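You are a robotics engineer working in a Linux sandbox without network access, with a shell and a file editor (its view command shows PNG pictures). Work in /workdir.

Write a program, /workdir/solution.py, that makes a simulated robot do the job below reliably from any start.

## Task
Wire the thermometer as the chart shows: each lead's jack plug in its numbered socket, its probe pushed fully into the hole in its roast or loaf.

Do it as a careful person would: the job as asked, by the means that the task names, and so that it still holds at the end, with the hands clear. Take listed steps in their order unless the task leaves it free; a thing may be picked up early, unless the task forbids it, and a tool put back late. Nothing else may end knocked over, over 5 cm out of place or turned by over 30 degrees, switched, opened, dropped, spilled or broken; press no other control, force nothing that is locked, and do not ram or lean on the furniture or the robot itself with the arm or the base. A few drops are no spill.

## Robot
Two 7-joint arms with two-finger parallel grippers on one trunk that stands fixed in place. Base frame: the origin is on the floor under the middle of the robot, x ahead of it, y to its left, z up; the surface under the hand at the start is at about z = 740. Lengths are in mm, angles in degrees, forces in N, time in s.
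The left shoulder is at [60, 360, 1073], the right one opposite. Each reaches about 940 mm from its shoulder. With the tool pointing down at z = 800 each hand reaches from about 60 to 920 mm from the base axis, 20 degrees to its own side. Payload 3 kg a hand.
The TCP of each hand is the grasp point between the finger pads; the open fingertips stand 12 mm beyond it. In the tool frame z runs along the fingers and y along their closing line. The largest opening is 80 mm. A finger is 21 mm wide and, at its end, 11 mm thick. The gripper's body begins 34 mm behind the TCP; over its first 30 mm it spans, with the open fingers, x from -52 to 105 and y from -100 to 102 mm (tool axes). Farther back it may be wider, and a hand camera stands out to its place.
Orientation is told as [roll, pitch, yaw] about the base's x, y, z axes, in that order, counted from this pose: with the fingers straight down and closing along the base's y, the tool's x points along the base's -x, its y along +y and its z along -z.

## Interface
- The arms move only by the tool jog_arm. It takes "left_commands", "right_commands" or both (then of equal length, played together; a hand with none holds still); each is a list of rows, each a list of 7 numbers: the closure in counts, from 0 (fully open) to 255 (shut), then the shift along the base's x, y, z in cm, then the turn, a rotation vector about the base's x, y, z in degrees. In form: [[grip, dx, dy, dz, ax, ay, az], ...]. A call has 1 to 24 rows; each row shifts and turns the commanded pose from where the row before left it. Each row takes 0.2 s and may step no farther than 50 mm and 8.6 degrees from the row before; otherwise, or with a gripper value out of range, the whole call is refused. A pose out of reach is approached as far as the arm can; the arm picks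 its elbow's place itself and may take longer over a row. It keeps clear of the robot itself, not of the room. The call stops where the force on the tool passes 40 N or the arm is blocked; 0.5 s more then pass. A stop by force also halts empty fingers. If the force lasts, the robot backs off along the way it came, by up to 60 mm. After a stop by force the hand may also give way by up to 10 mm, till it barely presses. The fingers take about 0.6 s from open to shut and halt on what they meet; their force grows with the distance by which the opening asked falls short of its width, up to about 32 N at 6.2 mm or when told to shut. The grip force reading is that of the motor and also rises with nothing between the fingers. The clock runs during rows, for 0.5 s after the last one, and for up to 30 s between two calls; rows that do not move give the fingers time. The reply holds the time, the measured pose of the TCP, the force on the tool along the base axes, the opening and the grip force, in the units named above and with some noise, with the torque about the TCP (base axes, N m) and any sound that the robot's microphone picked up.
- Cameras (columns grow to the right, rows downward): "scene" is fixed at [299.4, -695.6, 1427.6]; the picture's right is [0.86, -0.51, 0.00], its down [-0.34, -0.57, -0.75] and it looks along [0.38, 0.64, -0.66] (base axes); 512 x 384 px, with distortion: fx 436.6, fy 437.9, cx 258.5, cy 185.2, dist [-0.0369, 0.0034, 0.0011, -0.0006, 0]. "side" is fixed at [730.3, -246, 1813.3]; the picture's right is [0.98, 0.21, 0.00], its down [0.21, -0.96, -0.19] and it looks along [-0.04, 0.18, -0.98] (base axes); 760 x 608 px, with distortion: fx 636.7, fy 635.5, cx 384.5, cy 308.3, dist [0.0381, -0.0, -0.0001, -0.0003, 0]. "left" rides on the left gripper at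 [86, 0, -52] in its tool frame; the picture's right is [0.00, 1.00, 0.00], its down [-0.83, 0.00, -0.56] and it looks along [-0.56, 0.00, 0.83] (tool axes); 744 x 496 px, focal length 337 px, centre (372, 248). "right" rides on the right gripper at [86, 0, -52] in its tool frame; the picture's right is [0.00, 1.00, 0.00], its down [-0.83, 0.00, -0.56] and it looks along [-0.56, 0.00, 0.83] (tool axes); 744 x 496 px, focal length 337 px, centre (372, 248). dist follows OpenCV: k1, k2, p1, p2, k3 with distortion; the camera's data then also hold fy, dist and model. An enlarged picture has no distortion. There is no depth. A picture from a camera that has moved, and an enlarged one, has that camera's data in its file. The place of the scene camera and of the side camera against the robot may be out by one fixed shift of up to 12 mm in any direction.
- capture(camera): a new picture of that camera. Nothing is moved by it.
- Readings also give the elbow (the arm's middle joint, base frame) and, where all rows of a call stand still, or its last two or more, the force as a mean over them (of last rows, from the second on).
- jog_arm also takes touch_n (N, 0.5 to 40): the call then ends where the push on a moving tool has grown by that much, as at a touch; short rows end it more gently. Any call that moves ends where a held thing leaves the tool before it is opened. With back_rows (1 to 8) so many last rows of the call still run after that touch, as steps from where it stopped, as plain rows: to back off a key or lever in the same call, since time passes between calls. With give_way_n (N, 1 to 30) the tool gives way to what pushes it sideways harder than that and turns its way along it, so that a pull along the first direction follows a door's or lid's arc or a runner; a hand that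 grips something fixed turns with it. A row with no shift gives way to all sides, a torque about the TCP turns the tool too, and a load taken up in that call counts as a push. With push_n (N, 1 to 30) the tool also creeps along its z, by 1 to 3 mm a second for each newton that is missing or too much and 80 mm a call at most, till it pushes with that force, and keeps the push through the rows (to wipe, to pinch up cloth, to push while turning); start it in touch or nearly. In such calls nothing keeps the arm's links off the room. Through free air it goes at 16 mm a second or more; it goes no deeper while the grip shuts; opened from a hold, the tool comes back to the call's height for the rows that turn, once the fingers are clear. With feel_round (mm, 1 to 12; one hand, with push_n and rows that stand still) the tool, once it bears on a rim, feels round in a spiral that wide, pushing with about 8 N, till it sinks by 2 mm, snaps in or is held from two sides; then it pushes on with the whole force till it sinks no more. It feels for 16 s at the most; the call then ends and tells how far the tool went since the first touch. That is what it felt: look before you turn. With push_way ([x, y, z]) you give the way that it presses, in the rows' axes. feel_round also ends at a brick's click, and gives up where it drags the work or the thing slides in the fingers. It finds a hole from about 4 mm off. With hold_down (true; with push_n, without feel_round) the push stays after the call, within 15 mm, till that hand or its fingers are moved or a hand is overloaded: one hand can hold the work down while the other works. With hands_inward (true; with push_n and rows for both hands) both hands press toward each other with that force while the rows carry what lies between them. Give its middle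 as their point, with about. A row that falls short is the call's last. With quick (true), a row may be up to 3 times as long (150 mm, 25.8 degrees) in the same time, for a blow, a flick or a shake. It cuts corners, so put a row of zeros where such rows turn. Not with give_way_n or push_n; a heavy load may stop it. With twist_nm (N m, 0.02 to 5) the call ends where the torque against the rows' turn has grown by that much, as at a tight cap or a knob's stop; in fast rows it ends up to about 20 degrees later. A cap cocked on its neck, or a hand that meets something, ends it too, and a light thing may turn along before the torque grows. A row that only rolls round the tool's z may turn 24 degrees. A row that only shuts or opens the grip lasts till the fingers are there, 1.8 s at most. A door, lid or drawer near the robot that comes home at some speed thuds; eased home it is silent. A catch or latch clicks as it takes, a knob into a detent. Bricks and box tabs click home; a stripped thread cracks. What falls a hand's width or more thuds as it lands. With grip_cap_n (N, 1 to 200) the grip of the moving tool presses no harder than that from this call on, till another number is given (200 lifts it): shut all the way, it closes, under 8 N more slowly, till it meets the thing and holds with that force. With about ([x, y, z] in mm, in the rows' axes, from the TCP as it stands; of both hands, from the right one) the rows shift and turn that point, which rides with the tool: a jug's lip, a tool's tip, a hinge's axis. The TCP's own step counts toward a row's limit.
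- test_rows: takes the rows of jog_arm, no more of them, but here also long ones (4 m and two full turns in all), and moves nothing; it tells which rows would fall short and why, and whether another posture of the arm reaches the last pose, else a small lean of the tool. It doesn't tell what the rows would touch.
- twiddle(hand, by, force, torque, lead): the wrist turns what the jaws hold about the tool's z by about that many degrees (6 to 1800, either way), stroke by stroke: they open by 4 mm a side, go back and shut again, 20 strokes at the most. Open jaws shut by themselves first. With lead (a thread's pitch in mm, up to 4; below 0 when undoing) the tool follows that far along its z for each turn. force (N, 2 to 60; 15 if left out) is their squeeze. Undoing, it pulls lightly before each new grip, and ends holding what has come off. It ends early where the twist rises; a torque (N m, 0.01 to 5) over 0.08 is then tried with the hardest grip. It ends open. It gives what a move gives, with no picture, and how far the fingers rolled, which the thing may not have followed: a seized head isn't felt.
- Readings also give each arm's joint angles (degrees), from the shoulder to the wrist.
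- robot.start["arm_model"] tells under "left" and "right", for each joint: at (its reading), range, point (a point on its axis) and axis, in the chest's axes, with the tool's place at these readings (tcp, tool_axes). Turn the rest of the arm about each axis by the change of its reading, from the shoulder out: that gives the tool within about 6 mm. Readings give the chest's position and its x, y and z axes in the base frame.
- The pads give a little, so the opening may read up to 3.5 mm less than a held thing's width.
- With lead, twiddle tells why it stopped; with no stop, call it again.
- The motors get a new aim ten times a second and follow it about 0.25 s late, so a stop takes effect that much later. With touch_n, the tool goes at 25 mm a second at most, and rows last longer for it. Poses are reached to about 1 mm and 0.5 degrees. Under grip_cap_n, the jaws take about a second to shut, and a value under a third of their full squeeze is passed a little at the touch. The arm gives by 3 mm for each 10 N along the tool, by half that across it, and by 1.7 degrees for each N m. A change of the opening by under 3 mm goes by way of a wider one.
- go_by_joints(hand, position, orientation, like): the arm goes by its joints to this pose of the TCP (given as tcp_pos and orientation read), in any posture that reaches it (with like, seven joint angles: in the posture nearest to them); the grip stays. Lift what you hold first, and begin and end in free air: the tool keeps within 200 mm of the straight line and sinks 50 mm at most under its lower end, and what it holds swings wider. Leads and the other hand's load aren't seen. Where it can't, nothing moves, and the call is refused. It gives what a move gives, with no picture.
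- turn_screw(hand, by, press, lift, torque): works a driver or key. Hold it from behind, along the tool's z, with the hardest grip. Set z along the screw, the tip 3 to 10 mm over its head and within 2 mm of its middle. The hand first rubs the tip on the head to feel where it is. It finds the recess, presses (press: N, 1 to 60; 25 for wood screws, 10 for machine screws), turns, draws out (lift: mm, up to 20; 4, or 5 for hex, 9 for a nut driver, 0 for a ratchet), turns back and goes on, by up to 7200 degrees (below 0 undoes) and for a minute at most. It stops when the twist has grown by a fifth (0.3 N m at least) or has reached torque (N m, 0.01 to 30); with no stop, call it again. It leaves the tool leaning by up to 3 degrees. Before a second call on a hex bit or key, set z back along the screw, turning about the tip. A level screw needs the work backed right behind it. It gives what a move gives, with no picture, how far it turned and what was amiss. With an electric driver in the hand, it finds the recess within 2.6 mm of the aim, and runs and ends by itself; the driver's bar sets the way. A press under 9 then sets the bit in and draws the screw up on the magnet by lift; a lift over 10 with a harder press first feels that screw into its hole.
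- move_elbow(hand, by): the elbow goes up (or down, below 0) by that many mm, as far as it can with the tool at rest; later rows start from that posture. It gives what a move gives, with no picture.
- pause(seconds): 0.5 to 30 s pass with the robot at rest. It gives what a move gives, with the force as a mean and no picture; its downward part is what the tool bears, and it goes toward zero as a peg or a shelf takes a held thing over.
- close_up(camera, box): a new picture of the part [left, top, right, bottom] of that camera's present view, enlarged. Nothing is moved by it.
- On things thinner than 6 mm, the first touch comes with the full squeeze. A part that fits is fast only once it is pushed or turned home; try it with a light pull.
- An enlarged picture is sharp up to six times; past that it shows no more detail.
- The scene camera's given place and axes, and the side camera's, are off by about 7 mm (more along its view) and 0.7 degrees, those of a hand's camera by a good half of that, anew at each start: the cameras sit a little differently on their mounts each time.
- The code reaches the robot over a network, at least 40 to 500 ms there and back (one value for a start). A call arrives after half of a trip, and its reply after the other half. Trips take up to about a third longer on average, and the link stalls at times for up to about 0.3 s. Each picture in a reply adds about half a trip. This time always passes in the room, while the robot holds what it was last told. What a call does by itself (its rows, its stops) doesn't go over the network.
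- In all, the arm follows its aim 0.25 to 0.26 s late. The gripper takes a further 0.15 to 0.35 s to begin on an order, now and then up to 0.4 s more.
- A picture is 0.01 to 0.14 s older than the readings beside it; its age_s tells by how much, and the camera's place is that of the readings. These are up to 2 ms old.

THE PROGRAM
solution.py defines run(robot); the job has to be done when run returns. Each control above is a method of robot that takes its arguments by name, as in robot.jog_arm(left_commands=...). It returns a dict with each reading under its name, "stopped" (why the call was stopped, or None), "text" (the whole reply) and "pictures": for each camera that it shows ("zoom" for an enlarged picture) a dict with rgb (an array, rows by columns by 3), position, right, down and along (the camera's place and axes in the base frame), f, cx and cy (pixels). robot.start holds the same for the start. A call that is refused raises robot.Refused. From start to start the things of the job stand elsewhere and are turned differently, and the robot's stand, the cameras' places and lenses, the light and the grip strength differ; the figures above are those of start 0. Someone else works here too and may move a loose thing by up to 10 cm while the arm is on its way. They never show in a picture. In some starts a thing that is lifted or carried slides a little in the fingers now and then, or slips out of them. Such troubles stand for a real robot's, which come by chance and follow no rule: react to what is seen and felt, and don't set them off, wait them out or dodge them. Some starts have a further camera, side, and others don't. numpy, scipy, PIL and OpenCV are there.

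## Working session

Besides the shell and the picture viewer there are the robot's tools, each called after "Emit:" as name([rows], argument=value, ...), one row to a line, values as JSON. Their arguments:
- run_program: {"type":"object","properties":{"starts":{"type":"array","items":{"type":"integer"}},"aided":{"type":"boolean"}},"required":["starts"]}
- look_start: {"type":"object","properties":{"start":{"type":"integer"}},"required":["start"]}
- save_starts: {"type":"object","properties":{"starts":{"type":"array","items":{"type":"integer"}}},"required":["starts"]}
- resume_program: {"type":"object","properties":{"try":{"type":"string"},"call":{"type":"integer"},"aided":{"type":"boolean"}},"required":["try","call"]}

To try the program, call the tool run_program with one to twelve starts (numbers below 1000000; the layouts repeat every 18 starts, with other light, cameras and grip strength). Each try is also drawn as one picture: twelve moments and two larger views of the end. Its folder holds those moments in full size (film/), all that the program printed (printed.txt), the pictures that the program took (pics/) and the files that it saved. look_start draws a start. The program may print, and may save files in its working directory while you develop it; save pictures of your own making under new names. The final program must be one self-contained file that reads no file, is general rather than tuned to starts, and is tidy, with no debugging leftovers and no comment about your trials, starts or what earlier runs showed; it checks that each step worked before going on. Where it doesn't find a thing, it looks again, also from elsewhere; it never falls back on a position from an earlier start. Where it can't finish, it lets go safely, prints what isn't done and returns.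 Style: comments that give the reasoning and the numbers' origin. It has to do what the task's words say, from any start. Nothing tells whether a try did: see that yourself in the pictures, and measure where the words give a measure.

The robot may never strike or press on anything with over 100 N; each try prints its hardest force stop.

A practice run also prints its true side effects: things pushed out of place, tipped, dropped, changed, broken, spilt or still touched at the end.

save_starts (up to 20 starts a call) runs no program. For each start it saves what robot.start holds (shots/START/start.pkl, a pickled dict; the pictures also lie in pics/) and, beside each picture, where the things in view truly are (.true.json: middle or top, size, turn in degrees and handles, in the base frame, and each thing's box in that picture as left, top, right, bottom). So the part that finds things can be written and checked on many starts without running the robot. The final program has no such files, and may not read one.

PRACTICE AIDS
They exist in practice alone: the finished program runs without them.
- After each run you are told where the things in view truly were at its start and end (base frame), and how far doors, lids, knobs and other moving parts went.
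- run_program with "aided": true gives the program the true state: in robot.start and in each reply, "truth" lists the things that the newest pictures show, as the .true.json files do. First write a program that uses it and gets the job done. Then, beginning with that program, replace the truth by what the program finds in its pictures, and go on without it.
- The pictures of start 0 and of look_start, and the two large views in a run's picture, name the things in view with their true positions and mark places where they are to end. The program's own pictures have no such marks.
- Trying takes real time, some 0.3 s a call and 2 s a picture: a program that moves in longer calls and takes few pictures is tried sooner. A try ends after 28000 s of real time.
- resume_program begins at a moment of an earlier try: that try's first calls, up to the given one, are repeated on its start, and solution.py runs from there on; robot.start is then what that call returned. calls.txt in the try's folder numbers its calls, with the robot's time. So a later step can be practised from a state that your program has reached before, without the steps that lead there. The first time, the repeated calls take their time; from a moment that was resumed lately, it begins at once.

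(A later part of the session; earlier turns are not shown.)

```bash
cd /workdir && cat dev/src/a_geom.py dev/src/b_calib.py dev/src/e_robot.py
```

```text
"""Wire a four-probe thermometer as its chart shows.

For every lead the jack plug goes into its numbered socket, then the probe into the hole of
its roast.  All is seen with the two hand cameras.  Lengths are in mm, angles in degrees,
forces in N; positions are in the base frame unless a name or comment says otherwise.
"""
import itertools

import cv2
import numpy as np
from scipy.optimize import least_squares, linear_sum_assignment
from scipy.spatial import KDTree
from scipy.spatial.transform import Rotation

TABLE = 740.0                                   # height of the table top, as given
UP = np.array([0.0, 0.0, 1.0])
HANDS = ("left", "right")
SIDE = {"left": 1, "right": -1}

# The hand camera in the tool frame, as given; the columns are right, down and along.
CAMERA_AT = np.array([86.0, 0.0, -52.0])
CAMERA_AXES = np.array([[0, 1, 0], [-0.8272, 0, -0.5619], [-0.5619, 0, 0.8272]]).T
PICTURE, FOCAL = np.array([744.0, 496.0]), 337.0
FINGERS_DOWN = np.diag([-1.0, 1.0, -1.0])       # the tool's axes at orientation [0, 0, 0]


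class Trouble(Exception):
    """A step did not work; the caller looks again and tries anew."""


class NotThere(Trouble):
    """An end is not where it was seen from afar."""


class Awkward(Trouble):
    """An end can't be taken the way it lies."""


# ------------------------------------------------------------------------------ geometry

def unit(v):
    return v / np.linalg.norm(v, axis=-1, keepdims=True)


def turn(vector):
    """Rotation matrix of a rotation vector in degrees."""
    return Rotation.from_rotvec(np.array(vector, float), degrees=True).as_matrix()


def turn_between(a, b):
    """Rotation vector (degrees, base axes) that takes orientation a to b."""
    return Rotation.from_matrix(b @ a.T).as_rotvec(degrees=True)


def frame(yaw, nose_up=0.0, roll=0.0):
    """Axes of a thing whose x points along `yaw` and rises by `nose_up`."""
    return Rotation.from_euler("xyz", [roll, -nose_up, yaw], degrees=True).as_matrix()


def heading(v):
    return np.degrees(np.arctan2(v[1], v[0]))


def wrap(angle):
    return (angle + 180) % 360 - 180


def grid(*values):
    return np.array(list(itertools.product(*values)), float)


def sample(image, uv):
    """Bilinear values of an image at an array of pixel positions."""
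    flat = uv.reshape(-1, 2).astype(np.float32)
    count = len(flat)
    flat = np.resize(flat, (-(-count // 256), 256, 2))      # remap wants a 2-D grid
    values = cv2.remap(image, flat, None, cv2.INTER_LINEAR, borderMode=cv2.BORDER_REPLICATE)
    return values.reshape((-1,) + image.shape[2:])[:count].reshape(uv.shape[:-1] + image.shape[2:])


def blur(image, sigma):
    return cv2.GaussianBlur(image.astype(np.float32), (0, 0), sigma)


class View:
    """A hand camera's picture with the pose of the camera and of its tool.

    `mount` is the camera's error on its mount: a shift in the tool frame and a turn."""

    def __init__(self, picture, mount):
        self.rgb = np.ascontiguousarray(picture["rgb"])
        self.f = float(picture["f"])
        self.centre = np.array([picture["cx"], picture["cy"]]) - 0.5    # as a pixel index
        given = np.column_stack([picture[k] for k in ("right", "down", "along")])
        self.tool = Rotation.from_matrix(given @ CAMERA_AXES.T).as_matrix()
        self.tcp = np.array(picture["position"]) - self.tool @ CAMERA_AT
        self.eye = self.tcp + self.tool @ (CAMERA_AT + mount[:3])
        self.axes = self.tool @ CAMERA_AXES @ turn(mount[3:])

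    def project(self, points):
        local = (points - self.eye) @ self.axes
        return self.centre + self.f * local[..., :2] / np.maximum(local[..., 2:], 1.0)

    def ray(self, uv):
        flat = (np.asarray(uv, float) - self.centre) / self.f
        return unit(np.concatenate([flat, np.ones_like(flat[..., :1])], -1) @ self.axes.T)

    def meet(self, uv, point, normal):
        """Where the rays through `uv` meet a plane."""
        ray = self.ray(uv)
        return self.eye + ray * (((point - self.eye) @ normal) / (ray @ normal))[..., None]

    def scale(self, point):
        """Pixels to the mm at a point."""
        return self.f / ((point - self.eye) @ self.axes[:, 2])

    def shows(self, uv, margin=0):
        size = np.array(self.rgb.shape[1::-1])
        return ((uv >= margin) & (uv <= size - 1 - margin)).all(-1)


def fit_edges(outline, strength, start, spread, reaches):
    """Fit a model's outline to edges in a picture.

    outline(x) gives a function from parameters to the pixels of the outline's points as
    chosen at x, their outward normals in the picture, and a label for each.
    strength(uv, labels) rates the gaps between neighbouring samples along those normals
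    as edges.  Each round searches a shorter way (`reaches`, pixels).  `spread` is the
    prior's standard deviation about zero.  Returns the parameters and the share of
    the outline that ended on an edge."""
    x = np.array(start, float)
    for reach in reaches:
        pixels, normals, labels = outline(x)
        if len(normals) < 12:
            return x, 0.0
        steps = np.arange(-int(reach) - 1, int(reach) + 2.0)
        base = pixels(x)
        edge = strength(base[:, None] + steps[None, :, None] * normals[:, None], labels)
        gaps = steps[1:] - 0.5
        best = 1 + (edge * np.exp(-0.5 * (gaps / reach) ** 2))[:, 1:-1].argmax(1)
        before, peak, after = (edge[np.arange(len(edge)), best + k] for k in (-1, 0, 1))
        vertex = 0.5 * (before - after) / np.minimum(before - 2 * peak + after, -1e-6)
        found = base + (gaps[best] + np.clip(vertex, -0.5, 0.5))[:, None] * normals
        weight = np.clip(peak, 0, 1)
        noise = max(0.7, reach / 5)

        def misses(p):
            return ((pixels(p) - found) * normals).sum(1)

        def residuals(p):
            # A Cauchy loss on the edges alone: clutter must not outvote the prior.
            miss = misses(p) / noise
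            robust = np.sign(miss) * np.sqrt(np.log1p(miss ** 2) * weight)
            return np.concatenate([robust, p / spread])

        x = least_squares(residuals, x, x_scale=spread, max_nfev=12).x
    return x, float(np.mean((np.abs(misses(x)) < 1.5 * noise + 0.5) & (peak > 0.4)))


# ------------------------------------------------------------------- the hand's own shape

# Where a finger's dark pad meets its white link, measured in the hand cameras' pictures:
# two lines in the tool frame, with y counted outward from the pad's face.
PAD_SEAMS = np.array([[[8.0, 9.4, -4.0], [8.0, 9.27, 10.0]],
                      [[-7.0, 7.89, -5.0], [7.0, 7.89, -5.0]]])
# A finger as two convex pieces, the tip and the link that flares out to the hand.
FINGER = [np.array([[x, y, z] for x in (-8.6, 8.6) for y, z in piece]) for piece in (
    [(0, -5.3), (0, 11), (13.6, 11), (14.6, -5.3)],
    [(7.4, -4.6), (15.5, -4.6), (34, -34), (21, -34)])]


def fill_hull(mask, uv):
    cv2.fillConvexPoly(mask, cv2.convexHull(np.clip(uv, -9999, 9999).round().astype(np.int32)), 1)


def finger_mask(view, opening):
    """The pixels that the hand's own fingers cover."""
    mask = np.zeros(view.rgb.shape[:2], np.uint8)
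    for piece, side in itertools.product(FINGER, (1, -1)):
        points = (piece + [0, opening / 2, 0]) * [1, side, 1]
        fill_hull(mask, view.project(view.tcp + points @ view.tool.T))
    return mask


def calibrate(picture, opening):
    """The camera's error on its mount, from where the pad seams lie in its picture."""
    grey = blur(np.log(picture["rgb"].mean(2) + 20), 0.8)
    along = np.linspace(0, 1, 14)[:, None]
    seam = np.concatenate([a + (b - a) * along for a, b in PAD_SEAMS]) + [0, opening / 2, 0]
    points = np.concatenate([seam, seam * [1, -1, 1]])
    outward = np.sign(points * [0, 1, 0])
    centre = np.array([picture["cx"], picture["cy"]]) - 0.5

    def pixels(shift, tilt, points=points):
        local = (points - CAMERA_AT - shift) @ (CAMERA_AXES @ turn(tilt))
        return centre + picture["f"] * local[..., :2] / local[..., 2:]

    # The mount is out by about 2.5 mm across the view and 5 mm along it: first try every
    # shift up to four or five times that.
    across, ahead = np.arange(-10, 10.1, 0.7), np.arange(-25, 25.1, 1.4)
    shifts = np.array(list(itertools.product(across, across, ahead)))[:, None] @ CAMERA_AXES.T
    light, dark = (sample(grey, pixels(shifts, np.zeros(3), (points + s * outward)[::2]))
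                   for s in (0.8, -0.8))
    shift = shifts[np.clip(light - dark, -1, 1).sum(1).argmax(), 0]

    def outline(x):
        lines = pixels(x[:3], x[3:]).reshape(4, -1, 2)
        normals = np.repeat(unit(lines[:, -1] - lines[:, 0])[:, ::-1] * [1, -1], len(along), 0)
        normals *= np.sign(normals[:, :1]) * outward[:, 1:2]
        return lambda p: pixels(p[:3], p[3:]), normals, None

    return fit_edges(outline, lambda uv, _: np.diff(sample(grey, uv)) / 0.08,
                     np.r_[shift, 0, 0, 0], np.array([5, 5, 5, 0.2, 0.2, 0.2]), (5, 3, 2))


# ----------------------------------------------------------------------------- the robot

def tool_pose(yaw, lean, roll=0.0):
    """The tool's axes with the fingers leaning ahead by `lean` toward the heading `yaw`,
    rolled about that heading.  The camera then looks along the heading from behind."""
    return frame(yaw, 0, roll) @ frame(0, lean) @ FINGERS_DOWN


class Hand:
    """One arm with its gripper and camera."""

    def __init__(self, robot, name, latest):
        self.robot, self.name, self.latest = robot, name, latest
        self.mount = np.zeros(6)
        self.grip = self.counts(self.opening)
        self.heard = ""             # the sounds since this was last emptied

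    def read(self, *keys):
        """The first of these readings that the last reply gave."""
        return next(self.latest[f"{self.name}_{key}"] for key in keys if f"{self.name}_{key}" in self.latest)

    @property
    def tcp(self):
        return np.array(self.read("tcp_pos"), float)

    @property
    def tool(self):
        return Rotation.from_euler("xyz", self.read("orientation"), degrees=True).as_matrix() @ FINGERS_DOWN

    @property
    def opening(self):
        return float(self.read("gripper_width"))

    @staticmethod
    def counts(opening):
        return int(np.clip(round(255 * (1 - opening / 80)), 0, 255))

    def play(self, steps, **options):
        """Send steps [dx, dy, dz (mm), turn (degrees)]; the reply of the last call."""
        rows = [[self.grip, *(float(v) / 10 for v in s[:3]), *map(float, s[3:])] for s in steps]
        for first in range(0, len(rows), 24):
            try:
                reply = self.robot.jog_arm(**{self.name + "_commands": rows[first:first + 24]}, **options)
            except self.robot.Refused as refusal:
                raise Trouble(f"a move was refused ({refusal})")
            self.latest.pop(f"{self.name}_mean force", None)
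            self.latest.update(reply)
            self.heard += str(reply.get("heard") or "")
            if "left the tool" in (reply["stopped"] or ""):
                raise Trouble("it slipped out of the fingers")
            if reply["stopped"]:
                break
        return reply

    def shift(self, by, rotation=(0, 0, 0), step=45.0, settle=0, **options):
        """A straight move from where the hand is.  Long moves ease in and out, since the
        arm lags behind its aim and would otherwise still be swinging at the end."""
        whole = np.r_[by, rotation].astype(float)
        rows = max(np.linalg.norm(whole[:3]) / step, np.linalg.norm(whole[3:]) / min(8.0, step / 3), 1e-6)
        if rows <= 1 or step < 5:
            shares = np.ones(int(np.ceil(rows)))
        else:
            shares = np.r_[0.5, np.ones(int(np.ceil(rows - 1))), 0.5, 0.2]
        steps = np.outer(shares / shares.sum(), whole)
        return self.play(list(steps) + [np.zeros(6)] * settle, **options)

    def go(self, position, tool=None, **options):
        rotation = (0, 0, 0) if tool is None else turn_between(self.tool, tool)
        return self.shift(position - self.tcp, rotation, **options)

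    def open_to(self, opening, **options):
        self.grip = self.counts(opening)
        return self.play([np.zeros(6)] * 2, **options)

    def picture(self, box=None):
        if box is None:
            reply = self.robot.capture(camera=self.name)
        else:
            reply = self.robot.close_up(camera=self.name, box=[int(round(v)) for v in box])
        self.heard += str(reply.get("heard") or "")
        return next(iter(reply["pictures"].values()))

    def look(self, box=None):
        return View(self.picture(box), self.mount)

    def look_at(self, point, width):
        """An enlarged picture, `width` pixels of the whole one wide, about a point."""
        local = ((point - self.tcp) @ self.tool - CAMERA_AT - self.mount[:3]) @ CAMERA_AXES
        size = np.array([width, width * PICTURE[1] / PICTURE[0]])
        corner = np.clip(PICTURE / 2 + FOCAL * local[:2] / local[2] - size / 2, 0, PICTURE - size)
        return self.look([*corner, *(corner + size)])

    def aim_camera(self, eye, lean):
        tool = tool_pose(0, lean)
        self.go(np.array(eye, float) - tool @ CAMERA_AT, tool, settle=1)

    def force(self):
        """The force on the tool, as a mean over rows that stand still."""
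        self.play([np.zeros(6)] * 4)
        return np.array(self.read("mean force", "wrist_force"), float)

    def reaches(self, poses):
        """Whether the arm can go through these poses from where it is."""
        path = [(self.tcp, self.tool)] + poses
        rows = [[self.grip, *map(float, (b - a) / 10), *map(float, turn_between(ra, rb))]
                for (a, ra), (b, rb) in zip(path, path[1:])]
        try:
            reply = self.robot.test_rows(**{self.name + "_commands": rows})
        except self.robot.Refused:
            return False
        return f"{self.name} hand would fall short" not in reply
```

```bash
cd /workdir && cat dev/src/d_ends.py dev/src/g_layout.py
```

```text
# ------------------------------------------------------------------- the ends of a lead

class Shape:
    """A lead's end: an eight-sided coloured body with a metal point ahead and a black boot
    behind.  The sizes were measured in the pictures."""

    def __init__(self, name, body, radius, point):
        self.name, self.body, self.radius, self.point = name, body, radius, point

        def sections(sides, *radii):
            angles = np.arange(sides) * 2 * np.pi / sides
            return np.array([(x, r * np.cos(a), r * np.sin(a)) for x, r in radii for a in angles])

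        # Corners about the body's middle, x toward the point.
        self.corners = sections(8, (-body / 2, radius), (body / 2, radius))
        self.boot = sections(16, (-body / 2, 3.97), (-body / 2 - 8, 2.6))
        self.lying = TABLE + radius - 0.3       # height of the axis on the table


PLUG = Shape("plug", body=28, radius=6.32, point=14)
PROBE = Shape("probe", body=44, radius=7.33, point=48)
CABLE_RADIUS = 1.9
LEAD_REACH = 430        # between the bodies' middles, with slack left in the 490 mm of cable


class End:
    """A plug or a probe at a pose: `at` is the middle of its body."""

    def __init__(self, colour, shape, at, axes):
        self.colour, self.shape, self.at, self.axes = colour, shape, np.array(at, float), axes

    def __str__(self):
        return f"{self.colour} {self.shape.name}"

    @property
    def key(self):
        return self.colour, self.shape

    @property
    def way(self):
        return self.axes[:, 0]

    @property
    def yaw(self):
        return heading(self.way)

    @property
    def nose_up(self):
        return np.degrees(np.arcsin(self.way[2]))

    @property
    def tip(self):
        return self.at + self.way * (self.shape.body / 2 + self.shape.point)

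    def place(self, local):
        return self.at + local @ self.axes.T

    def distance(self, points):
        """From its outline to points, seen from above; zero on or under it."""
        half = self.shape.body / 2
        ahead, left, _ = np.moveaxis((points - self.at) @ frame(self.yaw), -1, 0)
        return np.min([np.hypot(np.clip(ahead, rear, front) - ahead, np.maximum(np.abs(left) - radius, 0))
                       for rear, front, radius in ((-half, half, self.shape.radius), (-half - 8, 0, 3.5),
                                                   (0, half + self.shape.point, 2))], 0)

    def spine(self):
        """Points along its axis, from the boot to the point."""
        half = self.shape.body / 2
        return self.place(grid(np.arange(-half - 8, half + self.shape.point + 1, 4), [0], [0]))

    def posed(self, at, axes):
        return End(self.colour, self.shape, at, axes)

    def out_of(self, origin, axes):
        """A pose told in a frame (the tool's), now told in the base frame."""
        return self.posed(origin + axes @ self.at, axes @ self.axes)

    def into(self, origin, axes):
        return self.posed((self.at - origin) @ axes, axes.T @ self.axes)


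def blackness(rgb):
    return np.clip((115 - rgb.max(2).astype(np.float32)) / 50, 0, 1)


def fit_end(view, end, spread, reach, hidden):
    """Fit the outlines of an end's body and boot to a picture.

    `spread`: how far `end` may be out (ahead, left, up in mm; heading, nose up in degrees);
    `reach`: mm to search across the line of sight.  Returns the end and the fit's quality."""
    scale = view.scale(end.at)
    coloured = blur(tint(view.rgb, end.colour), 0.7)
    black = blur(blackness(view.rgb), 0.7) * (1 - coloured)
    layers = np.dstack([coloured, black])
    shades = blur(np.log(view.rgb + 20.0), 0.7)
    level = frame(end.yaw)

    def moved(x):
        rotation = turn(UP * x[3]) @ turn(-level[:, 1] * x[4])
        return end.posed(end.at + level @ x[:3], rotation @ end.axes @ turn([x[5], 0, 0]))

    def silhouette(x):
        """Points of both outlines in the end's own frame, with normals and the part's number."""
        there, parts = moved(x), []
        for label, corners in enumerate((end.shape.corners, end.shape.boot)):
            uv = view.project(there.place(corners)).astype(np.float32)
            hull = cv2.convexHull(uv, returnPoints=False)[:, 0]
            for a, b in zip(hull, np.roll(hull, -1)):
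                side = uv[b] - uv[a]
                count = int(np.linalg.norm(side) / scale + 0.5)     # a point to the mm
                for share in (np.arange(count) + 0.5) / max(count, 1):
                    parts.append(np.r_[corners[a] + share * (corners[b] - corners[a]), side[1], -side[0], label])
        parts = np.array(parts)
        points, normals, labels = parts[:, :3], unit(parts[:, 3:5]), parts[:, 5].astype(int)
        uv = view.project(there.place(points))
        # The nearer part covers the other's outline, and the cable covers both.
        boot_nearer = (view.eye - there.place(end.shape.boot[0])) @ there.way < 0
        cable = np.array([(x - end.shape.body / 2, y, z) for x in (-7, -18) for y in (-2, 2) for z in (-2, 2)])
        keep = np.ones(len(uv), bool)
        for cover, covered in ((end.shape.boot, labels == 0), (cable, labels >= 0)) if boot_nearer else (
                (end.shape.corners, labels == 1), (cable, labels == 1)):
            hull = cv2.convexHull(view.project(there.place(cover)).astype(np.float32))
            keep &= ~covered | [cv2.pointPolygonTest(hull, (float(u), float(v)), False) < 0 for u, v in uv]
        return points[keep], normals[keep], labels[keep]

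    def in_sight(uv):
        return view.shows(uv, 2) & (sample(hidden, uv) == 0)

    def pick(values, labels):
        """Each outline point's own layer: colour for the body, black for the boot."""
        return np.where(labels == 0, values[..., 0], values[..., 1])

    # Slide the outline over the picture first: the edge fit only finds its way from near by.
    points, normals, labels = silhouette(np.zeros(6))
    sight = unit(end.at - view.eye)
    across = unit(np.cross(sight, view.axes[:, 1]))
    steps = np.linspace(-reach, reach, 2 * int(min(reach / 0.5, 30)) + 1)
    slides = np.array(list(itertools.product(steps, steps))) @ [across, np.cross(sight, across)]
    uv = view.project(end.place(points) + slides[:, None])
    inner, outer = (uv + normals * max(1.5, scale) * s for s in (-1, 1))
    fill = pick(sample(layers, inner), labels) * in_sight(inner)
    spill = pick(sample(layers, outer), labels) * in_sight(outer)
    start = np.r_[slides[((fill - spill) @ np.where(labels == 0, 1, 0.5)).argmax()] @ level, 0, 0, 0]

    def outline(x):
        points, normals, labels = silhouette(x)
        keep = in_sight(view.project(moved(x).place(points)) + normals * 0.4 * scale)
        return lambda p: view.project(moved(p).place(points[keep])), normals[keep], labels[keep]

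    def strength(uv, labels):
        """A change of shade counts where the part's colour ends."""
        layer = pick(sample(layers, uv), labels[:, None])
        layer = np.pad(layer, ((0, 0), (2, 2)), mode="edge")
        change = np.linalg.norm(np.diff(sample(shades, uv), axis=1), axis=2)
        return np.clip(layer[:, :-5] - layer[:, 5:], 0, 1) * change / 0.1

    reaches = [max(2.0, k * scale) for k in (2.0, 1.5, 1.0, 0.7, 0.4, 0.4)]
    x, quality = fit_edges(outline, strength, start, np.r_[spread, 20.0], reaches)
    return moved(x), quality


# ------------------------------------------------------------------ room for the hand

class Block:
    """An upright box on the table that the hand must keep off: `ahead` is its range along
    the target's heading, `half` its half width."""

    def __init__(self, name, target, ahead, half, top):
        self.name, self.axes, self.top = name, target.axes, top
        self.middle = np.r_[target.at[:2], TABLE] + self.axes[:, 0] * np.mean(ahead)
        self.half = np.array([np.ptp(ahead) / 2, half, top - TABLE])

    def distance(self, points):
        """Of the nearest point; below zero where one is inside."""
        out = np.abs((points - self.middle) @ self.axes) - self.half
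        return (np.linalg.norm(np.maximum(out, 0), axis=1) + np.minimum(out.max(1), 0)).min()

    def corners(self):
        return self.middle + np.array(list(itertools.product((-1, 1), (-1, 1), (0, 1)))) * self.half @ self.axes.T


def box_points(*ranges):
    return np.array(list(itertools.product(*(np.linspace(a, b, int((b - a) / 11) + 2) for a, b in ranges))))


# The gripper in the tool frame, found by touching the table with it at many tilts: the wide
# body, a narrow housing that stands out opposite the camera, and the camera.
GRIPPER = np.concatenate([box_points((-24, 24), (-102, 102), (-100, -34)),
                          box_points((-52.5, -24), (-20, 20), (-100, -45)),
                          box_points((76, 98), (-25, 25), (-80, -44))])


def clearance(tcp, tool, opening, blocks):
    """The least distance between the hand at this pose and the blocks."""
    finger = np.concatenate(FINGER + [(FINGER[1] + FINGER[1][::-1]) / 2]) + [0, opening / 2, 0]
    points = tcp + np.concatenate([GRIPPER, finger, finger * [1, -1, 1]]) @ tool.T
    return min(block.distance(points) for block in blocks)


# ------------------------------------------------------------- the table seen from above

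class Survey:
    """The table in front of the roasts, from one picture by each hand."""

    def __init__(self, views, blocks, homes):
        """`homes` are the ends that should be seated; `seated` keeps those that are."""
        self.views, self.maps = views, []
        self.seated = [end for end in homes if any(self.shows_seated(view, end) for view in views)]
        for view in views:
            hidden = finger_mask(view, 80)
            for block in blocks:        # the foods have the leads' colours too
                fill_hull(hidden, view.project(block.corners()))
            maps = {colour: tint(view.rgb, colour) * (1 - hidden) for colour in COLOURS}
            for end in self.seated:
                body = np.zeros_like(hidden)
                fill_hull(body, view.project(end.place(end.shape.corners * [1.5, 1.8, 1.8])))
                maps[end.colour] *= 1 - body
            # The wood's hue varies by 0.15; floor, board and tins differ from it by 0.3 or more.
            hue = blur(np.dstack(ratios(view.rgb)), 1)
            under = grid(np.arange(540, 700, 10), view.eye[1] + np.arange(-150, 150, 10), [TABLE])
            other = np.linalg.norm(hue - np.median(sample(hue, view.project(under)), 0), axis=2) > 0.22
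            self.maps.append(dict(maps, hidden=hidden, black=blackness(view.rgb) * (1 - hidden),
                                  covered=(other * (1 - hidden)).astype(np.float32)))
        # The table's front edge: coming from the robot, where the wood begins.
        self.middle = np.mean([view.eye[1] for view in views])
        xs = np.arange(420, 640, 2.0)
        covered = self.at("covered", grid(xs, self.middle + np.arange(-350, 350, 10), [TABLE]))
        self.edge = xs[(covered.reshape(len(xs), -1).mean(1) < 0.5).argmax()]

    @staticmethod
    def shows_seated(view, end):
        """Whether the rear of its body, which is not seen against the food, is about in place."""
        rear = end.place(grid(np.arange(2, 13) - end.shape.body / 2, (-4, 0, 4), [0]))
        uv = view.project(rear + grid(np.arange(-8, 9, 4), np.arange(-8, 9, 2), [0])[:, None])
        return (sample(tint(view.rgb, end.colour), uv) * view.shows(uv)).mean(1).max() > 0.7

    def nearest(self, points):
        return np.argmin([np.abs(points[..., 1] - view.eye[1]) for view in self.views], 0)

    def at(self, name, points):
        """A map's values (a lead's colour, or "covered": not bare wood) at points."""
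        uv = [view.project(points) for view in self.views]
        return np.choose(self.nearest(points), [np.where(view.shows(at), sample(maps[name], at), name == "covered")
                                                for maps, view, at in zip(self.maps, self.views, uv)])

    def foreign(self, colour, points):
        """Whether other leads lie at these points, 0 to 1."""
        return np.max([self.at(other, points) for other in COLOURS if other != colour], 0)

    def trace(self, end):
        """[(point, heading)] every 10 mm along the cable behind an end, as far as it shows."""
        at, yaw = end.place(np.array([-end.shape.body / 2 - 8, 0, 0])), end.yaw + 180
        at[2], found, misses = TABLE + 3, [], 0
        bends = np.arange(-40, 41, 5)
        while misses < 3 and len(found) < 20:       # another cable may cross it
            ways = np.array([frame(yaw + bend)[:, 0] for bend in bends])
            share = self.at(end.colour, at + ways[:, None] * np.arange(4, 17, 2)[:, None]).mean(1)
            best = (share - 0.003 * np.abs(bends)).argmax()
            at, yaw = at + 10 * ways[best], yaw + bends[best]
            misses = 0 if share[best] > 0.45 else misses + 1
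            if not misses:
                found.append((at, yaw))
        return found

    def guesses(self, colour, shape):
        """[(score, end)]: the best places for this end, best first."""
        xs, ys = np.arange(self.edge - 20, 860, 2.0), self.middle + np.arange(-490, 490, 2.0)
        places = np.stack(np.meshgrid(xs, ys, [shape.lying], indexing="ij"), -1)[:, :, 0]
        flat = self.at(colour, places)
        # Wider than a cable (3.8 mm), yet no large patch such as a board, and with wood near it.
        places = places[(cv2.blur(flat, (5, 5)) > 0.55) & (cv2.blur(flat, (19, 19)) < 0.6)
                        & (cv2.blur(self.at("covered", places), (35, 35)) < 0.7)]
        half, r = shape.body / 2, shape.radius
        parts = [grid(np.linspace(2 - half, half - 2, 9), (-0.55 * r, 0, 0.55 * r), [0]),   # the body
                 grid(np.linspace(-half, half, 7), (-r - 3.5, r + 3.5), [0]),               # beside it
                 grid([half + 3, half + 6, -half - 3], (-4, 4), (-r, r)),                   # past its ends
                 grid([-half - 3, -half - 5, -half - 7], [0], [0]),                         # the boot
                 grid([-half - 13, -half - 18], (-3, -1, 1, 3), [-2])]                      # the cable
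        cuts = np.cumsum([len(part) for part in parts])[:-1]
        found = []
        for k, view in enumerate(self.views):
            own = places[self.nearest(places) == k]
            for yaw in range(0, 360 * bool(len(own)), 8):
                uv = view.project(own[:, None] + np.concatenate(parts) @ frame(yaw).T)
                body, beside, past, boot, cable = np.split(sample(self.maps[k][colour], uv), cuts, axis=1)
                boot = (sample(self.maps[k]["black"], uv[:, cuts[2]:cuts[3]]) * (1 - boot)).max(1)
                # Seen aslant, either the top or the bottom rim of an end face lengthens the body.
                past = past.reshape(len(own), -1, 2).min(2).mean(1)
                score = (2 * body.mean(1) - 1 - 0.5 * beside.mean(1) - past
                         + 0.3 * boot + 0.2 * cable.reshape(len(own), 2, -1).max(2).mean(1))
                found += [(score[i], own[i], yaw) for i in np.argsort(-score)[:40] if score[i] > 0.3]
        best = []
        for score, at, yaw in sorted(found, key=lambda f: -f[0]):
            if len(best) < 3 and all(np.linalg.norm(at - other.at) > 25 for _, other in best):
                best.append((score, End(colour, shape, at, frame(yaw))))
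        return best

    def find(self, colour, shapes, doubted):
        """The loose ends of one lead; one that can't be seen is left out.  `doubted` are
        earlier finds that a close look did not bear out."""
        def worth(choice):
            ends = [end for _, end in choice if end]
            clash = len(ends) == 2 and np.linalg.norm(ends[0].at - ends[1].at) < 16
            doubts = sum(end.key == other.key and np.linalg.norm(end.at - other.at) < 15
                         for end in ends for other in doubted)
            return sum(score for score, _ in choice) - 9 * clash - 0.3 * doubts

        # An end in full view scores about 1.4, a half hidden one 1; a raised cable up to 0.6.
        options = [self.guesses(colour, shape) + [(0.7, None)] for shape in shapes]
        ends = []
        for _, end in max(itertools.product(*options), key=worth):
            if end:
                k = self.nearest(end.at)
                ends.append(fit_end(self.views[k], end, (3, 3, 1, 5, 3), 1, self.maps[k]["hidden"])[0])
        return ends


# ------------------------------------------------------------------ getting at the ends

def footprint(at, yaw, radius):
    """The ground that the open fingertips take up on both sides of what they are to grip."""
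    across = np.arange(radius + 1.5, radius + 18, 1.5)
    return np.r_[at[:2], TABLE + 2] + grid(np.arange(-10, 13, 1.5), np.r_[across, -across], [0]) @ frame(yaw).T


def lane(target):
    """The ground that a seated end and the raised loop of its cable keep the hand from."""
    return target.at + grid(np.arange(-190, -20, 10), np.arange(-35, 36, 10), [0]) @ target.axes.T


class Layout:
    """The loose ends at one moment: what is in the way of each, and how to free it."""

    def __init__(self, survey, loose, blocks, missed):
        self.survey, self.loose, self.blocks = survey, loose, blocks
        self.missed = missed            # places where the fingers have come down in vain

    def near(self, end, points, margin=0):
        """The other loose ends within `margin` of these points."""
        return [other for other in self.loose if other is not end and other.distance(points).min() <= margin]

    def misses(self, at):
        return sum(np.linalg.norm((at - place)[:2]) < 8 for place in self.missed)

    def landing(self, end):
        return footprint(grasp_pose(end)[0], end.yaw, end.shape.radius)

    def cover(self, end):
        """How far an end has to be drawn back to come out from under other cables."""
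        back = np.arange(end.shape.point + end.shape.body + 8.0)
        crossed = self.survey.foreign(end.colour, end.tip - np.outer(back, end.way)) > 0.6
        return back[crossed].max() + 12 if crossed.sum() > 2 else 0

    def raking(self, end):
        """For an end that lies too near the tins for the hand's wide body: where to land behind
        it, how far to draw, and the ground that it sweeps.  None if it can be gripped as it lies."""
        tcp, tool = grasp_pose(end)
        need = next((d for d in range(0, 200, 4) if clearance(tcp - [d, 0, 0], tool, 20, self.blocks) > 4), 200)
        if need == 0:
            return None
        # Drawn by its neck it keeps its heading; drawn by its body it turns toward the robot,
        # where the wrists can't follow.  The fingertips' rear edge is 9 mm from the TCP.
        neck = end.at - end.way * (end.shape.body / 2 + 16)
        spots = [np.r_[at[0] + behind, at[1], FINGERTIPS_DOWN]
                 for at, behind in ((neck, 17), (neck, 12), (neck, 7), (end.at, end.shape.radius + 11))]
        start = max(spots, key=lambda at: min(clearance(at, RAKE_TOOL, 0, self.blocks), 3) - 3 * self.misses(at))
        swept = end.spine()[:, None] - grid(np.arange(0, need + 38, 6), [0], [0])
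        return start, start[0] - end.at[0] + need, swept.reshape(-1, 3)

    def pinches(self, end):
        """[(cost, place, heading, radius)]: where its body or cable can be pinched, best first."""
        half, cover = end.shape.body / 2, self.cover(end)
        spots = [(abs(x) / 40, end.at + end.way * x, end.yaw, end.shape.radius) for x in (0, 6 - half, half - 6)
                 if half + end.shape.point - x > cover]
        spots += [(1 + k / 4, at, yaw, CABLE_RADIUS) for k, (at, yaw) in enumerate(self.survey.trace(end)[1:12])]
        found = []
        for cost, at, yaw, radius in spots:
            landing = footprint(at, yaw, radius)
            between = at + grid(np.arange(-10, 11), (-radius, 0, radius), [0]) @ frame(yaw).T
            if not self.near(end, landing):
                # A finger that rests on another cable still gets hold of a body, but not of a cable.
                cost += self.survey.foreign(end.colour, landing).mean() * (40 if radius == CABLE_RADIUS else 6)
                cost += 30 * self.survey.foreign(end.colour, between).mean() + 3 * self.misses(at)
                found.append((cost, at, yaw, radius))
        return sorted(found, key=lambda spot: spot[0])

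    def free_places(self, end, goal, anchor, keep_off):
        """The end as it might be laid, best first: on bare wood away from the table's edge, clear
        of the other ends, near its `goal`, within the cable's reach of the lead's other end
        `anchor` (a loose one would merely follow), and off the (weight, points) of `keep_off`."""
        places = grid(goal.at[0] - np.arange(105, 230, 12), end.at[1] + np.arange(-240, 241, 12), [end.shape.lying])
        span = max(LEAD_REACH, np.linalg.norm((end.at - anchor.at)[:2]))
        stretch = np.maximum(np.linalg.norm((places - anchor.at)[:, :2], axis=1) - span, 0)
        options = []
        # Both wrists turn at least 100 degrees either way, and the cable turns it back a little.
        for yaw in [-60, 60] + ([end.yaw] if abs(end.yaw) < 100 else []):
            model = end.posed(np.zeros(3), frame(yaw))
            spines = places[:, None] + model.spine()
            around = places[:, None] + grid(np.arange(-35, 36, 5), np.arange(-30, 31, 5), [-4]) @ model.axes.T
            change = np.linalg.norm((places - end.at)[:, :2], axis=1) / 100 + abs(wrap(yaw - end.yaw)) / 60
            cost = (change + 9 * (change < 0.35) + np.abs(places[:, 1] - goal.at[1]) / 400
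                    + 8 * self.survey.at("covered", around).mean(1) + stretch / (100 if anchor in self.loose else 5)
                    + np.maximum(self.survey.edge + 85 - places[:, 0], 0) / 10)
            for other in self.loose:
                if other is not end:
                    cost += np.maximum(38 - other.distance(spines).min(1), 0) / 6
            for weight, points in keep_off:
                cost += weight * np.clip(1.5 - KDTree(points[:, :2]).query(spines[..., :2])[0].min(1) / 14, 0, 1)
            options += [(cost[i], model.posed(places[i], model.axes)) for i in np.argsort(cost)[:40]]
        for _, laid in sorted(options, key=lambda option: option[0]):
            if clearance(*grasp_pose(laid), 20, self.blocks) > 10:
                yield laid

    def moves(self, end, places):
        """(cost, radius, path) for laying an end at one of `places`, best first.  The path: pinch,
        draw it out from under other cables, lift it over the other ends, carry."""
        draw = -self.cover(end) * frame(end.yaw)[:, 0]
        places = list(itertools.islice(places, 4))
        for (cost, at, yaw, radius), laid in itertools.product(self.pinches(end), places):
            swing = wrap(laid.yaw - end.yaw)
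            yaw = wrap(yaw + swing / 2 + np.array([0, 180]))
            yaw = yaw[np.abs(yaw).argmin()] - swing / 2     # the fingers fit either way round
            start = np.r_[at[:2], UPRIGHT_DOWN]
            lifted = start + draw + UP * 35
            there = np.r_[(laid.at + turn(UP * swing) @ (at - end.at))[:2], lifted[2]]
            path = [(position, tool_pose(yaw + share * swing, 0)) for position, share in (
                (start, 0), (start + draw + UP * 3, 0), (lifted, 0), ((lifted + there) / 2, 0.5), (there, 1))]
            if all(clearance(*pose, 20, self.blocks) > 4 for pose in path + [(there - UP * 35, path[-1][1])]):
                yield cost, radius, path
```

```bash
cd /workdir && cat dev/src/c_fix.py; cat dev/dbg.py; ls; ls tries 2>/dev/null | tail -20
```

```text
# ------------------------------------------------------------------------------- colours

COLOURS = ("blue", "yellow", "green", "red")

# (log red/green, log blue/green) of each food's cut face, and of its icon on the chart.
# Such ratios hardly change with the brightness; the colour cast shifts them by under 0.1.
FOOD_FACES = {"pork roast": (0.48, -0.16), "meat loaf": (0.41, -0.39),
              "bread loaf": (0.28, -0.56), "beef roast": (0.89, -0.19)}
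FOOD_ICONS = {"pork roast": (0.35, -0.09), "meat loaf": (0.38, -0.39),
              "bread loaf": (0.24, -0.56), "beef roast": (0.85, -0.1)}


def ratios(rgb):
    log = np.log(np.asarray(rgb, np.float32) + 10)      # the offset tames noise in the dark
    return log[..., 0] - log[..., 1], log[..., 2] - log[..., 1]


def tint(rgb, colour):
    """How surely each pixel has a lead's colour, 0 to 1.

    In the two ratios the wood lies near (0.3, -0.3), blue at (-0.4, 0.5), yellow at
    (0.1, -0.9), green at (-0.65, -0.45) and red at (0.95, -0.1); each ramp lies between
    the colour and both wood and grey."""
    a, b = ratios(rgb)
    if colour == "blue":
        ramp = (np.minimum(b, 0.6 * (b - a)) - 0.13) / 0.15
    elif colour == "yellow":
        ramp = (-b - np.maximum(1.3 * a, -3 * a) - 0.2) / 0.2
    elif colour == "green":
        ramp = (np.minimum(-a, 0.1 - b) - 0.08) / 0.18
    else:
        ramp = (np.minimum(a + 0.9 * b, a - 0.1) - 0.2) / 0.22
    return np.clip(ramp, 0, 1)


def name_foods(colours, prototypes):
    """Give each of up to four colours its own food; also the worst mismatch."""
    cost = np.linalg.norm(np.column_stack(ratios(colours))[:, None] - list(prototypes.values()), axis=2)
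    rows, columns = linear_sum_assignment(cost ** 2)
    return [list(prototypes)[c] for c in columns], cost[rows, columns].max()


# ----------------------------------------------------------------------------- the chart

def read_chart(view):
    """[(colour, food)] for sockets 1 to 4, or None.

    The chart's rows are numbered from the top.  Each draws a lead on white paper as two
    blocks of its colour joined by a thin line, with the food's icon beyond the second."""
    # The camera's "down" is the room's up, so the picture is turned round to be upright.
    rgb = np.ascontiguousarray(view.rgb[::-1, ::-1])
    paper = (np.hypot(*ratios(rgb)) < 0.33).astype(np.float32)
    drawings = []
    for colour in COLOURS:
        mask = cv2.morphologyEx((tint(rgb, colour) > 0.6).astype(np.uint8), cv2.MORPH_OPEN, np.ones((7, 3)))
        _, _, boxes, middles = cv2.connectedComponentsWithStats(mask)
        blocks = [(middle, box[2]) for box, middle in zip(boxes[1:], middles[1:])
                  if box[4] > 0.6 * box[2] * box[3]
                  and sample(paper, middle + [[0, 0.5 * box[3] + 3], [0, -0.5 * box[3] - 3]]).min() > 0.5]
        drawings.append([(a, b - a) for (a, width), (b, other) in itertools.permutations(blocks, 2)
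                         if 0.5 < width / other < 2 and 2.5 * width < b[0] - a[0] < 9 * width
                         and abs(b[1] - a[1]) < 0.25 * (b[0] - a[0])][:12])

    def disorder(rows):
        """The four drawings are alike and evenly stacked."""
        starts, spans = np.array(sorted(rows, key=lambda row: row[0][1])).transpose(1, 0, 2)
        return (np.ptp(spans, axis=0) + np.ptp(np.diff(starts, axis=0), axis=0)).sum() / spans[0, 0]

    rows = min(itertools.product(*drawings), key=disorder, default=None)
    if rows is None or disorder(rows) > 0.6:
        return None
    # The icon's lower half has the colour of the food's inside; its middle lies about
    # half the blocks' spacing beyond the second block.
    patch = np.array(list(itertools.product(np.linspace(1.35, 1.7, 41), (0.04, 0.07, 0.1))))
    icons = [np.percentile(sample(rgb, start + patch @ [span, [-span[1], span[0]]]), 20, axis=0)
             for start, span in rows]       # the darker pixels: white strings cross one icon
    foods, mismatch = name_foods(icons, FOOD_ICONS)
    if mismatch > 0.45:
        return None
    return [(COLOURS[k], foods[k]) for k in np.argsort([start[1] for start, _ in rows])]


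# --------------------------------------------------------------------- sockets and holes

SOCKET_HEIGHT, HOLE_HEIGHT = TABLE + 47, TABLE + 44.5   # both measured by triangulation
THERMOMETER_TOP, FOOD_TOP = TABLE + 128, TABLE + 105    # likewise; no food is taller
SOCKET_OFFSETS = np.array([57.0, 19.0, -19.0, -57.0])   # sockets 1 to 4, to the left
RING_RADIUS = 8.2                                       # the light ring round a socket
HOLE_RADIUS = 2.3                                       # the dark of a food's hole
HOLE_SPACING = 140.0                                    # between the two foods of a tin


class Target:
    """A socket or a hole: its mouth and the heading into it."""

    def __init__(self, at, yaw):
        self.at, self.yaw = np.array(at, float), float(yaw)

    @property
    def axes(self):
        return frame(self.yaw)


def circle(left, radius, light_inside):
    """Marks along a circle on an upright face.  A mark is a point of an edge (ahead, left,
    up from the target) and the way from the edge's dark side to its light one."""
    angles = np.linspace(0, 2 * np.pi, 60, endpoint=False)
    spokes = np.column_stack([0 * angles, np.cos(angles), np.sin(angles)])
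    return np.stack([radius * spokes + [0, left, 0], -spokes if light_inside else spokes], 1)


def rings(offsets):
    return np.concatenate([circle(left, RING_RADIUS, True) for left in offsets])


HOLE = circle(0, HOLE_RADIUS, False)
DISPLAY = np.array([[(0, y, z), (0, 0, way)] for y in np.linspace(-68, 68, 24) for z, way in ((34.6, 1), (71.3, -1))]
                   + [[(0, 73.3 * side, z), (0, -side, 0)] for z in np.linspace(39, 67, 12) for side in (1, -1)])


def fit_marks(view, target, marks, spread, reach, hidden=None):
    """Refine a target from the edges on its upright face.

    `spread`: how far it may be out (ahead, left, up, heading); `reach`: mm to search.
    Returns the target, the share of the marks in sight that lie on edges, and their number."""
    grey = blur(np.log(view.rgb.max(2) + 20.0), 0.8)

    def moved(x):
        return Target(target.at + target.axes @ x[:3], target.yaw + x[3])

    def pixels(x, across=0.0, keep=slice(None)):
        there = moved(x)
        return view.project(there.at + (marks[keep, 0] + across * marks[keep, 1]) @ there.axes.T)

    def in_sight(*uvs):
        return np.all([view.shows(uv, 3) & (hidden is None or sample(hidden, uv) == 0) for uv in uvs], 0)

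    # Slide the marks over the picture first: the edge fit only finds its way from near by.
    steps = np.arange(-reach, reach + 0.1, 0.5)
    slides = np.array(list(itertools.product([0], steps, steps)))
    shifts = (view.project(target.at + slides @ target.axes.T) - view.project(target.at))[:, None]
    score = -0.05 * np.linalg.norm(slides, axis=1)
    for band in (0.6, 1.3):
        dark, light = (pixels(np.zeros(4), across) + shifts for across in (-band, band))
        score += (np.clip(sample(grey, light) - sample(grey, dark), -0.5, 0.5) * in_sight(dark, light)).sum(1)

    def outline(x):
        keep = in_sight(pixels(x, -0.5), pixels(x, 0.5))
        return lambda p: pixels(p, 0, keep), unit(pixels(x, 0.5, keep) - pixels(x, 0, keep)), None

    reaches = [max(2, k * view.scale(target.at)) for k in (1.2, 0.7, 0.4)]
    x, quality = fit_edges(outline, lambda uv, _: np.diff(sample(grey, uv)) / 0.08,
                           np.r_[slides[score.argmax()], 0], np.array(spread, float), reaches)
    return moved(x), quality, quality * len(outline(x)[1])


def find_thermometer(view, free):
    """The middle of the row of sockets, or None; `free` are the offsets of the empty ones.

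    The face's pattern (light rings under a light display, on a dark case) is tried at every
    place and heading within the arms' reach; the best is refined on its edges."""
    ring = [(y + dy, dz) for y in free for dy, dz in ((5, 0), (-5, 0), (0, 5), (0, -5))]
    light = ring + [(y, z) for y in (-69, -22, 22, 69) for z in (40, 66)]
    dark = [(y, z) for y in (-76, -38, 0, 38, 76) for z in (10, 29)] + [(y, -15) for y in free]
    dark += [(y, z) for y in (-79, 79) for z in (40, 60)] + [(y, 76) for y in (-50, 0, 50)]
    pattern = np.array([(0, y, z) for y, z in light + dark], float)
    hidden = finger_mask(view, 80)
    grey = blur(np.log(view.rgb.min(2) + 20.0), 1.0)
    grey[hidden > 0] = np.median(grey)
    places = grid(np.arange(620, 900, 4), view.eye[1] + np.arange(-320, 320, 3), [SOCKET_HEIGHT])
    best, found = 0.35, None        # the rings are over twice as bright as the case
    for yaw in range(-30, 31, 5):
        values = sample(grey, view.project(places[:, None] + pattern @ frame(yaw).T))
        lights, darks = np.split(values, [len(light)], axis=1)
        # The darkest light points against the lightest dark ones, allowing a few hidden.
        score = np.percentile(lights, 20, axis=1) - np.percentile(darks, 80, axis=1)
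        score += 0.3 * (lights.mean(1) - darks.mean(1))
        if score.max() > best:
            best, found = score.max(), Target(places[score.argmax()], yaw)
    if found is None:
        return None
    for _ in range(2):
        found, quality, _ = fit_marks(view, found, np.concatenate([rings(free), DISPLAY]), (8, 8, 1.5, 8), 3, hidden)
    return found if quality > 0.5 else None


def find_holes(view):
    """[(place, colour of the face)] of the dark spots on evenly coloured food."""
    grey = np.log(view.rgb.max(2) + 10.0)
    size = HOLE_RADIUS * view.f / np.hypot(230, view.eye[2] - HOLE_HEIGHT)
    spots = blur(grey, 1.6 * size) - blur(grey, 0.6 * size)
    peaks = np.argwhere((spots > 0.1) & (spots == cv2.dilate(spots, np.ones((9, 9)))))[:, ::-1]
    spokes, holes = HOLE[::4, 1], []
    for uv in peaks:
        at = view.meet(uv, UP * HOLE_HEIGHT, UP)
        if not view.eye[0] + 100 < at[0] < 920:
            continue
        around = sample(view.rgb, view.project(at + np.concatenate([6 * spokes, 10 * spokes])))
        colour = np.median(around, 0)
        level = np.log(around.max(1) + 10.0)
        if np.ptp(level) < 0.4 and level.min() - grey[uv[1], uv[0]] > 0.25 and ratios(colour)[0] > 0.12:
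            hole, quality, _ = fit_marks(view, Target(at, 0), HOLE, (9, 9, 0.05, 0.1), 1)
            if quality > 0.6:
                holes.append((hole.at, colour))
    return holes


def pair_holes(holes):
    """The two holes of one tin as [(target, colour)], or None.  Both foods stand with
    their cut faces in one plane, so the line between the holes gives the heading."""
    def misfit(pair):
        across = pair[0][0] - pair[1][0]
        return abs(np.linalg.norm(across) - HOLE_SPACING) + 1000 * (across[1] < 0.7 * HOLE_SPACING)

    pair = min(itertools.permutations(holes, 2), key=misfit, default=None)
    if pair is None or misfit(pair) > 15:
        return None
    yaw = heading(pair[0][0] - pair[1][0]) - 90
    return [(Target(at, yaw), colour) for at, colour in pair]


# ================= development harness (not part of the final file) =================
import pickle as _pk, traceback as _tb, sys as _sys
np.set_printoptions(precision=1, suppress=True, linewidth=200)
_LOG=[]; _PICS=[]; _TRUTH={}; _N=[0]; _STATE={}
import re as _re
def _log(*a): _LOG.append(_re.sub(r' +',' ',f"[{_N[0]}] "+" ".join(str(x) for x in a)).replace('[ ','[').replace('. ',' ').replace('.]',']'))
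def _caller(k=2):
    names=[f.name for f in _tb.extract_stack()[:-k] if f.name not in('<module>','run','_run','work','w','<lambda>','_run_code','run_path','_run_module_code','_run_module_as_main')]
    return ">".join([n for n in names if n not in ('shift','play','go','seat','look','look_at')][-2:])
class _Proxy:
    def __init__(s,r): s._r=r; s.start=r.start; s.Refused=r.Refused
    def __getattr__(s,n):
        f=getattr(s._r,n)
        def w(**k):
            r=f(**k); _N[0]+=1
            for t in r.get('truth') or []: _TRUTH[t['name']]=t
            if n=='jog_arm':
                h='left' if 'left_commands' in k else 'right'; rows=np.array(k[h+'_commands']); o={a:(np.round(b,1).tolist()) for a,b in k.items() if 'commands' not in a}
                key=_STATE.get('key'); t=_TRUTH.get(key) if 'truth' in r else None
                _log(_caller(),h[0],len(rows),'g',int(rows[0,0]),rows[:,1:4].sum(0)*10,rows[:,4:].sum(0).round().astype(int) if np.abs(rows[:,4:]).sum()>0.5 else '',' '.join(f'{a[:5]}={b}' for a,b in o.items() if a not in('push_way','about')),'->',np.array(r[h+'_tcp_pos']),np.round(r[h+'_orientation']).astype(int),'F',np.array(r.get(h+'_mean force') or r[h+'_wrist_force']),'w',r[h+'_gripper_width'],(r['stopped'] or '').replace('stopped in ','').replace(' (right hand): the force on the tool','').replace(' (left hand): the force on the tool','')[:48],r.get('heard') or '',
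                     *[f"{a}: {b}"[:150] for a,b in r.items() if 'reach' in a],*(['T',np.array(t['centre']).astype(int),t['tilt']] if t else []))
            if n=='test_rows': _log('test',[(a[:5],b[:120]) for a,b in r.items() if 'short' in a])
            return r
        return w
def _keep(view,tag):
    for p in _PICS[-3:]:
        if p['view'] is view: return p
    _PICS.append(dict(view=view,n=_N[0],tag=tag,lines=[])); return _PICS[-1]
_View=View.__init__
def _vi(s,picture,mount):
    _View(s,picture,mount); _keep(s,_caller(2)); 
View.__init__=_vi
_fe=fit_end
def fit_end(view,end,spread,reach,hidden):
    e,q=_fe(view,end,spread,reach,hidden); p=_keep(view,'')
    for c in (e.shape.corners,e.shape.boot): p['lines'].append(cv2.convexHull(view.project(e.place(c)).astype(np.float32))[:,0])
    p['lines'].append(view.project(e.tip)+np.array([[-2,0],[0,2],[2,0],[0,-2]]))
    p.setdefault('fits',[]).append((end.colour,end.shape.name,end.at,end.axes,spread,reach,q))
    t=_TRUTH.get(e.colour+(' jack plug' if e.shape is PLUG else ' probe')); h=e.into(view.tcp,view.tool)
    if 'find' not in _caller(1): _log('  fit',e,e.at,'yaw %.1f up %.1f q %.2f'%(e.yaw,e.nose_up,q),'tool',h.at,'lean %.1f'%np.degrees(np.arcsin(h.way[2])),*(['err',(e.at+e.way*(3 if e.shape is PLUG else 20)-t['centre'])@frame(e.yaw),t['tilt']] if t else []))
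    return e,q
_fc=fit_marks
def fit_marks(view,target,marks,*a):
    t,q,n=_fc(view,target,marks,*a); p=_keep(view,'')
    for k in range(0,len(marks)-59,60): p['lines'].append(view.project(t.at+marks[k:k+60,0]@t.axes.T))
    _log('  circ',t.at,'yaw %.1f q %.2f n %d'%(t.yaw,q,n)); return t,q,n
def _wrap(cls,name,f):
    g=getattr(cls,name)
    def w(s,*a,**k):
        r=g(s,*a,**k); f(s,r,*a); return r
    setattr(cls,name,w)
def _chosen(s,r,layout):
    _log('LOOSE',*[f"{e} {e.at[:2].round()} {e.yaw:.0f} c{layout.cover(e):.0f};" for e in layout.loose],'GONE' if s.snapped-s.seated else '',*[c+k.name for c,k in s.snapped-s.seated])
    if r: _STATE['key']=r[0].colour+(' jack plug' if r[0].shape is PLUG else ' probe'); _log('CHOOSE',r[0])
_wrap(Wiring,'choose',_chosen)
def _pre(cls,name,f):
    g=getattr(cls,name)
    def w(s,*a,**k):
        f(s,*a); return g(s,*a,**k)
    setattr(cls,name,w)
_STEPS=[]
def _step(*a): _log('STEP',*a); _STEPS.append(f"{_N[0]}:{a[0][0]}-{str(a[1]).split()[0][0]}{str(a[1]).split()[1][1]}")
_pre(Wiring,'seat',lambda s,e:_step('seat',e,e.at,'%.0f'%e.yaw,'-'))
_pre(Wiring,'rake',lambda s,e,a,d:_step('rake',e,a,'%.0f'%d))
_pre(Wiring,'move',lambda s,e,m:_step('move',e,'cost %.1f r %.1f'%m[0][:2],m[0][2][0][0],m[0][2][1][0],m[0][2][-1][0]))
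_wrap(Insertion,'measure',lambda s,r,*a:r and _log('  off',r[0],'twist',r[1]))
_wrap(Wiring,'look_round',lambda s,r:_log('CHART',s.chart,[(h.mount) for h in s.hands.values()],{n:(h.at,round(h.yaw,1)) for n,h in s.holes.items()}))
_cb=cable_beside
def cable_beside(*a):
    r=_cb(*a); r and _log('BESIDE'); return r
_print=print
def print(*a): _log('PRINT',*a); _print(f"[{_N[0]}]",*a)
_run=run
def run(robot):
    try: _run(_Proxy(robot))
    finally:
        _print(' '.join(_STEPS))
        open('log.txt','w').write("\n".join(_LOG)+"\n")
        for p in _PICS:
            v=p.pop('view'); p['jpg']=cv2.imencode('.jpg',v.rgb[:,:,::-1],[cv2.IMWRITE_JPEG_QUALITY,95])[1]; p['cam']={k:x for k,x in v.__dict__.items() if k!='rgb'}
        _pk.dump(_PICS,open('pics.pkl','wb'))
__pycache__
dev
pics
runs
shots
solution.py
start0
view
```

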